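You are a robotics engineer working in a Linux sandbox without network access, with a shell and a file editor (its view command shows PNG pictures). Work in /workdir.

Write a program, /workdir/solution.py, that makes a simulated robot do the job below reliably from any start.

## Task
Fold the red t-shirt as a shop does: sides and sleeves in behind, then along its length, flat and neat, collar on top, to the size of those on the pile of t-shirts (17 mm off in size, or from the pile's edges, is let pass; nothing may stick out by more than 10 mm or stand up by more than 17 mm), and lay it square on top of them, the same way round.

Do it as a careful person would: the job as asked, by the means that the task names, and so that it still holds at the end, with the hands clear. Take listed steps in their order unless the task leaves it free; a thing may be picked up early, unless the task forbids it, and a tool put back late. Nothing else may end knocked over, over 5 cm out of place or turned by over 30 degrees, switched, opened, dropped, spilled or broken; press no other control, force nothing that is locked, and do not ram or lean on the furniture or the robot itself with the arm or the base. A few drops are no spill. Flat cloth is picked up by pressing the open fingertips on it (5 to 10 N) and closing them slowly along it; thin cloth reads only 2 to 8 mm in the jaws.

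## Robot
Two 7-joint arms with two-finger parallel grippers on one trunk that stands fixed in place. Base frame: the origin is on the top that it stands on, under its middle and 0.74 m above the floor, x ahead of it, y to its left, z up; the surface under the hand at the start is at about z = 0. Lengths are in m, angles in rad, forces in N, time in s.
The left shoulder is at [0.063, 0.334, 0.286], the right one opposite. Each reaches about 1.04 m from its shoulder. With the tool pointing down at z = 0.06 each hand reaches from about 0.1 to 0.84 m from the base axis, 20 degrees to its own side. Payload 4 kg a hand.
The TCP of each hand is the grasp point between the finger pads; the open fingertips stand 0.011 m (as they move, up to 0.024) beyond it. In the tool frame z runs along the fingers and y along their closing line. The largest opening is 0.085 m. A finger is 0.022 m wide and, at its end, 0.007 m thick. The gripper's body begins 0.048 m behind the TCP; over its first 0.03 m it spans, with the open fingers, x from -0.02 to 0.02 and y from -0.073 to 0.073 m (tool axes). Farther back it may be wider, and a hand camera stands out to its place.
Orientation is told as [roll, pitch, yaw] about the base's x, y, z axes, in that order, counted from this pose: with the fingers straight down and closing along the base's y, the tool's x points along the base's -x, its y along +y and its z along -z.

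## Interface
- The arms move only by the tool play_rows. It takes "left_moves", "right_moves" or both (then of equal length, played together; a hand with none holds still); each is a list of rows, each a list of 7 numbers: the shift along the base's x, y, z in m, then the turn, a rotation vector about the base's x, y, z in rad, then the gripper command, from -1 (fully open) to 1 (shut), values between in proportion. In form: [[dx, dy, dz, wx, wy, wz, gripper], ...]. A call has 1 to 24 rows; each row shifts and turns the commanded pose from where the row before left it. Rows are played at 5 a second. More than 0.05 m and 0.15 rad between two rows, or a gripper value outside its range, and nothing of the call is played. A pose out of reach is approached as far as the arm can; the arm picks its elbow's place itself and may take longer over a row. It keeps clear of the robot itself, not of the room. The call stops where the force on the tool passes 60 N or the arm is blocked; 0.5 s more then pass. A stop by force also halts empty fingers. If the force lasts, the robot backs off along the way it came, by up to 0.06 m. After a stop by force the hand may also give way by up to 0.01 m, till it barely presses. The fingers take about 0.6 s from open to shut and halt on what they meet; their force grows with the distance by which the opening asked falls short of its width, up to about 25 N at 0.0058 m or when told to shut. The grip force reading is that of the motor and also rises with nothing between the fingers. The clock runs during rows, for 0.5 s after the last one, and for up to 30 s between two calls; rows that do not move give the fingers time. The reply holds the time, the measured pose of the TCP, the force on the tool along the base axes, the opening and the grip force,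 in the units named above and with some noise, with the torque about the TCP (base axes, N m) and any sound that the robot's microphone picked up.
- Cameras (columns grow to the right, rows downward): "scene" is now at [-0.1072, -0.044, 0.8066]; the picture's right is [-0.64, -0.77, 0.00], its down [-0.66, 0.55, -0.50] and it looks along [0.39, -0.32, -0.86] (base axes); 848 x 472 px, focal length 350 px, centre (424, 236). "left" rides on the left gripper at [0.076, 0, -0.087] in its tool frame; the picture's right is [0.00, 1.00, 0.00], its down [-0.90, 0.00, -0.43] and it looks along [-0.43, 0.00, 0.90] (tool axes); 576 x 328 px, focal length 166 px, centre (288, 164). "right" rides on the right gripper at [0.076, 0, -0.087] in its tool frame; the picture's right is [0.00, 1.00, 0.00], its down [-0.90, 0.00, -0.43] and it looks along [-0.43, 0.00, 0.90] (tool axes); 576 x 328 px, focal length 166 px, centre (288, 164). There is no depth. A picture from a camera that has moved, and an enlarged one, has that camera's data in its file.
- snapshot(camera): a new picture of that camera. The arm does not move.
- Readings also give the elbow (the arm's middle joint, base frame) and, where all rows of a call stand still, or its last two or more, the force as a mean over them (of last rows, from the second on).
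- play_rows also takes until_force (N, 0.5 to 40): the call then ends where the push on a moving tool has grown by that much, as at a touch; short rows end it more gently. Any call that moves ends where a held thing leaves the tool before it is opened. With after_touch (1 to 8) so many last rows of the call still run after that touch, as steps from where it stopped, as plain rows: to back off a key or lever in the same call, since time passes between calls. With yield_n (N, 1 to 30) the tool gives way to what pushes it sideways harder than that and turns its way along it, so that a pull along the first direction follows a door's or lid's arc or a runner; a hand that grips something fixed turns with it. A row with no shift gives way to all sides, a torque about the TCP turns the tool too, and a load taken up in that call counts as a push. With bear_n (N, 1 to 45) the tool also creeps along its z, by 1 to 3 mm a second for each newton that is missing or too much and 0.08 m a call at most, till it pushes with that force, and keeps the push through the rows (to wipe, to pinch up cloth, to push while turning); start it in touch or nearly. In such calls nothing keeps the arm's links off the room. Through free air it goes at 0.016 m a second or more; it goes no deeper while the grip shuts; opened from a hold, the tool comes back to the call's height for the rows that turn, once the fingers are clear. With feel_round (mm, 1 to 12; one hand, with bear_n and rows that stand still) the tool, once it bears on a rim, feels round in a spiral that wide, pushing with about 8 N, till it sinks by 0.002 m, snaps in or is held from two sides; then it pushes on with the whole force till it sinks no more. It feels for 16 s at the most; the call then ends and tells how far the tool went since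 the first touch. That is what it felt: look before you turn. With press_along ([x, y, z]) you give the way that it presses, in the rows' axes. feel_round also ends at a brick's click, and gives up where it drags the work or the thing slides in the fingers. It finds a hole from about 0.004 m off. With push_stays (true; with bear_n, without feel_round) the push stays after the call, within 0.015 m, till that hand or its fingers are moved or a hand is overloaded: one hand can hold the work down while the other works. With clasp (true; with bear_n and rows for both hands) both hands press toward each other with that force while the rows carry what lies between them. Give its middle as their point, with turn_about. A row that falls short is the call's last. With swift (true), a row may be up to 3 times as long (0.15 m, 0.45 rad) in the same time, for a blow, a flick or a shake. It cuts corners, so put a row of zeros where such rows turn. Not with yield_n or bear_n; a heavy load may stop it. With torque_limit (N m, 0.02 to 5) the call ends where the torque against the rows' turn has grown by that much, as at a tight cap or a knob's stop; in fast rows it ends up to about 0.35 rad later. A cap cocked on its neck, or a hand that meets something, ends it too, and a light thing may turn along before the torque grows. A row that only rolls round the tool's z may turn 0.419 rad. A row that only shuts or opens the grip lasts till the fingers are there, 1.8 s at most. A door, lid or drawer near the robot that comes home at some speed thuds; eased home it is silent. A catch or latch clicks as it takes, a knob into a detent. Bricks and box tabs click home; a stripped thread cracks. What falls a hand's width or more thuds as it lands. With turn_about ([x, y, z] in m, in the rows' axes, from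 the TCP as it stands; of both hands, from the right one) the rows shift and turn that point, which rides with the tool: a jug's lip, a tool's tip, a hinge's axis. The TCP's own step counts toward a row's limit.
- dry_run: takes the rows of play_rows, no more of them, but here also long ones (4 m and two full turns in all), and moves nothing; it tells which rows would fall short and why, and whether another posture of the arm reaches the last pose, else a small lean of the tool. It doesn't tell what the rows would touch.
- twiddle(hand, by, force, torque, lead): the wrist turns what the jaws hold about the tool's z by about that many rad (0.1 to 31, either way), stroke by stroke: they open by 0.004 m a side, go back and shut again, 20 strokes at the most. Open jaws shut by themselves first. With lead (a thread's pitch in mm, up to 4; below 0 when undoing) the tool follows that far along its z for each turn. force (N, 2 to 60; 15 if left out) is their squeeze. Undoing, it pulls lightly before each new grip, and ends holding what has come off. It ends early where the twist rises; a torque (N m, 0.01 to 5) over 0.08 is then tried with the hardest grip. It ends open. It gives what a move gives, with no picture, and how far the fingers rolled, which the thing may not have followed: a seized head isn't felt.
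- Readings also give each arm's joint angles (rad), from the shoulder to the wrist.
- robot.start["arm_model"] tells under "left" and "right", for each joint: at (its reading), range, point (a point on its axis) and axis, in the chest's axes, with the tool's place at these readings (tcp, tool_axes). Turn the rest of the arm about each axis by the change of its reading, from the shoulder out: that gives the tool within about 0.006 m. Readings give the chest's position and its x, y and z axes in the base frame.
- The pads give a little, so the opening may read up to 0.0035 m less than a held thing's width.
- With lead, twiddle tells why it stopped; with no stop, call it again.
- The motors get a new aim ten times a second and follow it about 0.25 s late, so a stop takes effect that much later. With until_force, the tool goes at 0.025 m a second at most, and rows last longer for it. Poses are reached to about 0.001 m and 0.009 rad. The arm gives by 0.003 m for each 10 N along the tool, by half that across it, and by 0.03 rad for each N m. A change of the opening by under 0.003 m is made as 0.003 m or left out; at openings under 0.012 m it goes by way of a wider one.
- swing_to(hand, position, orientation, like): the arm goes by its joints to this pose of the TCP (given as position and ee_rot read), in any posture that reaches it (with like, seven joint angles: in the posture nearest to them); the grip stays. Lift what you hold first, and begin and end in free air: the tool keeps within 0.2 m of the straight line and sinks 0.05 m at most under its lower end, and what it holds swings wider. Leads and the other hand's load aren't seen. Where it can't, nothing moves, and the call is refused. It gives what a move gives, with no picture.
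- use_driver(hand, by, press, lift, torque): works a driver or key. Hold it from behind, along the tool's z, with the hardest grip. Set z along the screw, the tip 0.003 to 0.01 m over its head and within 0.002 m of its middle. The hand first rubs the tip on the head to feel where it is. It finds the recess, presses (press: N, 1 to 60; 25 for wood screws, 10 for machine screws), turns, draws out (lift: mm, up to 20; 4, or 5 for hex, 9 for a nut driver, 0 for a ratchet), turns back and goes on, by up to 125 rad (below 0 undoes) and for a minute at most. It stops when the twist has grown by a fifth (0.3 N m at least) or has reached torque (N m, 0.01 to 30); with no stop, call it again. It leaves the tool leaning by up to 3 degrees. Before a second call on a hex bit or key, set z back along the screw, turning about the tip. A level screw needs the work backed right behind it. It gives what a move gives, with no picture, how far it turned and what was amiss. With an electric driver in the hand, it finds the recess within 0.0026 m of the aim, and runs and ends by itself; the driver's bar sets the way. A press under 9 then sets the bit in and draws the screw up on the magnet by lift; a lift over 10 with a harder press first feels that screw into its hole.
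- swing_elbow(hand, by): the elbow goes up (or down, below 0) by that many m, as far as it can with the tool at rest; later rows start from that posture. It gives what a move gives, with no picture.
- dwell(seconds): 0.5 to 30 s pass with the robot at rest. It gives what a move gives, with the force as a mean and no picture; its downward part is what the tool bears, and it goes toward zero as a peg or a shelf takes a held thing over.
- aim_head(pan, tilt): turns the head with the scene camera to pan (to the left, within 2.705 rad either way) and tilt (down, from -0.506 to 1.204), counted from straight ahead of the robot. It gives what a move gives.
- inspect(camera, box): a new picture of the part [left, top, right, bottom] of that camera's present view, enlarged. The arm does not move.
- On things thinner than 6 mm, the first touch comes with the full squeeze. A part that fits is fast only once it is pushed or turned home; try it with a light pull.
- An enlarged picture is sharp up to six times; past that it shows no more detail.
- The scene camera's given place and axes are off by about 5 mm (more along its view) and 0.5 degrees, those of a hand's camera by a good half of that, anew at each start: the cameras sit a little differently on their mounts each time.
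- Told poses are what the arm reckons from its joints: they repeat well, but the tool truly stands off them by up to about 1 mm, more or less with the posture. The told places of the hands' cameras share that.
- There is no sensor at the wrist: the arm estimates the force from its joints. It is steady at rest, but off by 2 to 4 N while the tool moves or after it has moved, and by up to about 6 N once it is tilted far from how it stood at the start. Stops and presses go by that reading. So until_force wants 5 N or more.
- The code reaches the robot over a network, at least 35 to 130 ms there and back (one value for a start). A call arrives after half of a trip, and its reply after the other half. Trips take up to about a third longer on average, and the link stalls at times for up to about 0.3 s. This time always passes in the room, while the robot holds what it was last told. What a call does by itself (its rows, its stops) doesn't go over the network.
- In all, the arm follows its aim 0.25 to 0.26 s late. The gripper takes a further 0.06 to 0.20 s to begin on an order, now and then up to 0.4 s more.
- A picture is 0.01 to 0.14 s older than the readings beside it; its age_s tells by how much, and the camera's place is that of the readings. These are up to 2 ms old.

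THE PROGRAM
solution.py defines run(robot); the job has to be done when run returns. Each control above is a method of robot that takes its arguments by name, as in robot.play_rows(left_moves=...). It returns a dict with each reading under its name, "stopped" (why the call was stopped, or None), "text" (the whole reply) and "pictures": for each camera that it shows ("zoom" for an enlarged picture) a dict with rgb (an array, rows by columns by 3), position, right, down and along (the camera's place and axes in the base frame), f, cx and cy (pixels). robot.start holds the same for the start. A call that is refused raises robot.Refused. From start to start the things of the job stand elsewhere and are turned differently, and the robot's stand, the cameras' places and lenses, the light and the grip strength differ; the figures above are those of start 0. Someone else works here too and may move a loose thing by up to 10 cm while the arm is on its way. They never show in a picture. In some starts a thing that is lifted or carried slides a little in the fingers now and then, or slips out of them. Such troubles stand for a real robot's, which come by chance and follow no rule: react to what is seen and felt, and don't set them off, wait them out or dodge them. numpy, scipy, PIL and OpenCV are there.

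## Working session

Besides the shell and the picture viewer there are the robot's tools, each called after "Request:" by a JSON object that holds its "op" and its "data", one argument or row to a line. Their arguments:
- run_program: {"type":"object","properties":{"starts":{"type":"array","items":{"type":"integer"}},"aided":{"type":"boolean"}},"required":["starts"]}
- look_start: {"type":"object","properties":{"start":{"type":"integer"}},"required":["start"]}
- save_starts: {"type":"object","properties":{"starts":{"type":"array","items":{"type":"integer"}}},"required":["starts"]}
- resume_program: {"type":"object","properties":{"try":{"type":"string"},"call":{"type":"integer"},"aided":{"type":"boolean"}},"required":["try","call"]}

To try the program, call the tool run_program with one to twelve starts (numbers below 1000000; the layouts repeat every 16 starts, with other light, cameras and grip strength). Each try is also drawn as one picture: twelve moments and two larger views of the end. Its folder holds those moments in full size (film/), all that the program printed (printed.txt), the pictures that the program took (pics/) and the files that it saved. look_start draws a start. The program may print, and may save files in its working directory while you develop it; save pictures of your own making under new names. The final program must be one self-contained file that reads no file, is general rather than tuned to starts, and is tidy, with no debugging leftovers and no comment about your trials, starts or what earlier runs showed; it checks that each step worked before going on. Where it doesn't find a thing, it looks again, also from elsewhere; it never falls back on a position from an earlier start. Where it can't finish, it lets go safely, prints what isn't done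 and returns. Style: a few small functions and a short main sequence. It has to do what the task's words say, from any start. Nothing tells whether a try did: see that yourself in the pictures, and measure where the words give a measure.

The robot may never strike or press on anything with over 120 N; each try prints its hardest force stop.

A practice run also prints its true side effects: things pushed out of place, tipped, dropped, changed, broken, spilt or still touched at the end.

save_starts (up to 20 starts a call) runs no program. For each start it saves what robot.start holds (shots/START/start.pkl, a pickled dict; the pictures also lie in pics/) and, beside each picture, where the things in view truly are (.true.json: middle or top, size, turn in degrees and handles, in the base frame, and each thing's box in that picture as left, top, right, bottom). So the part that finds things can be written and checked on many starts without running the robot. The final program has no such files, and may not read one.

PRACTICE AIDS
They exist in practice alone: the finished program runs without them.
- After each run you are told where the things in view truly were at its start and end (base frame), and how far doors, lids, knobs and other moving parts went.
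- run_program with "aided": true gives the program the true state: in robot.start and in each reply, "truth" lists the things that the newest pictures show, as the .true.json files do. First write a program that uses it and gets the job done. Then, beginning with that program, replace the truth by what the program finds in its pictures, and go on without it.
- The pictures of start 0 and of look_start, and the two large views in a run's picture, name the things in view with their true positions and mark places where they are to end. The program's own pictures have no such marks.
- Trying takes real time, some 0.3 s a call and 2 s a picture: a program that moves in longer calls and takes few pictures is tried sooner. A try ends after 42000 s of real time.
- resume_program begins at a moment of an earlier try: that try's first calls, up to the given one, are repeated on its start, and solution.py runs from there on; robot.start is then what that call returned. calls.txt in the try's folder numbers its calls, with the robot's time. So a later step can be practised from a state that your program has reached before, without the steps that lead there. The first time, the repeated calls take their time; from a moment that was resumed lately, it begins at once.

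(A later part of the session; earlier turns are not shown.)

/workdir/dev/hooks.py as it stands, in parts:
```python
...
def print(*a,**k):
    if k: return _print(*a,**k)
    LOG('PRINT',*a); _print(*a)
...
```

View /workdir/j032.png

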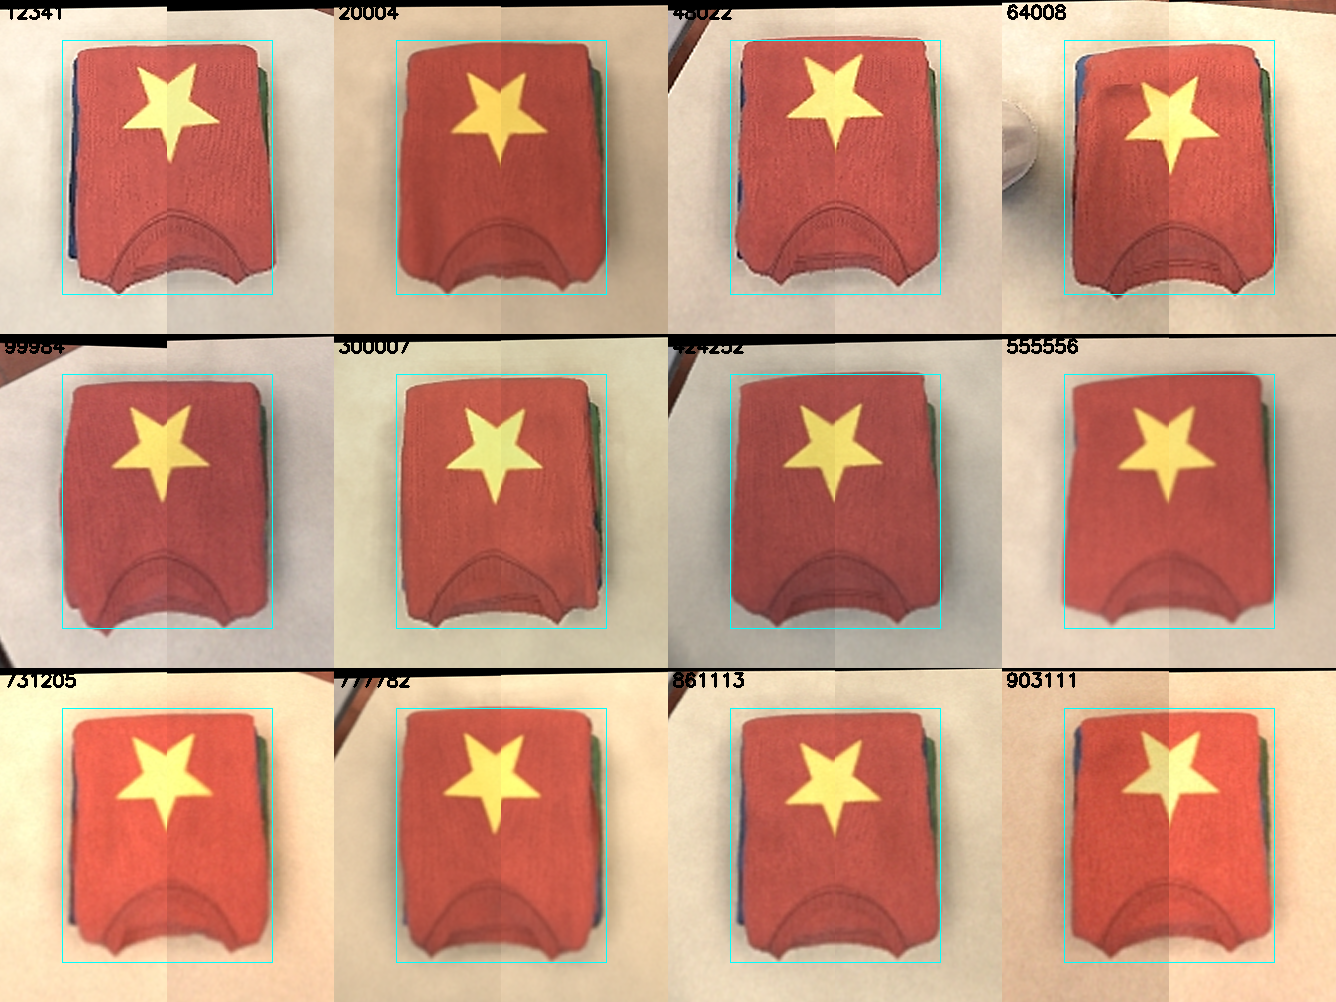

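```bash
cd /workdir && cmp solution.py runs/031_start1000/solution.py && cmp solution.py runs/032_start20004/solution.py && echo same; grep -nE "open\(|truth|LOG|imwrite|pickle|import os|sleep|print\(" solution.py; python - <<'EOF'
import ast,re
s=open('/workdir/solution.py').read(); t=ast.parse(s)
names=[n.name for n in ast.walk(t) if isinstance(n,(ast.FunctionDef,ast.ClassDef))]+[n.targets[0].id for n in t.body if isinstance(n,ast.Assign)]
print('unused:',[n for n in names if len(re.findall(r'\b'+n+r'\b',s))<2])
EOF
```

```text
same
572:            print(f"Looking again: {trouble}")
588:        print(f"A finishing touch is left out: {trouble}")
660:        print(f"Done: {check(packet, pile)}")
662:        print(f"Not done: {trouble}")
unused: ['run', '__init__']
```

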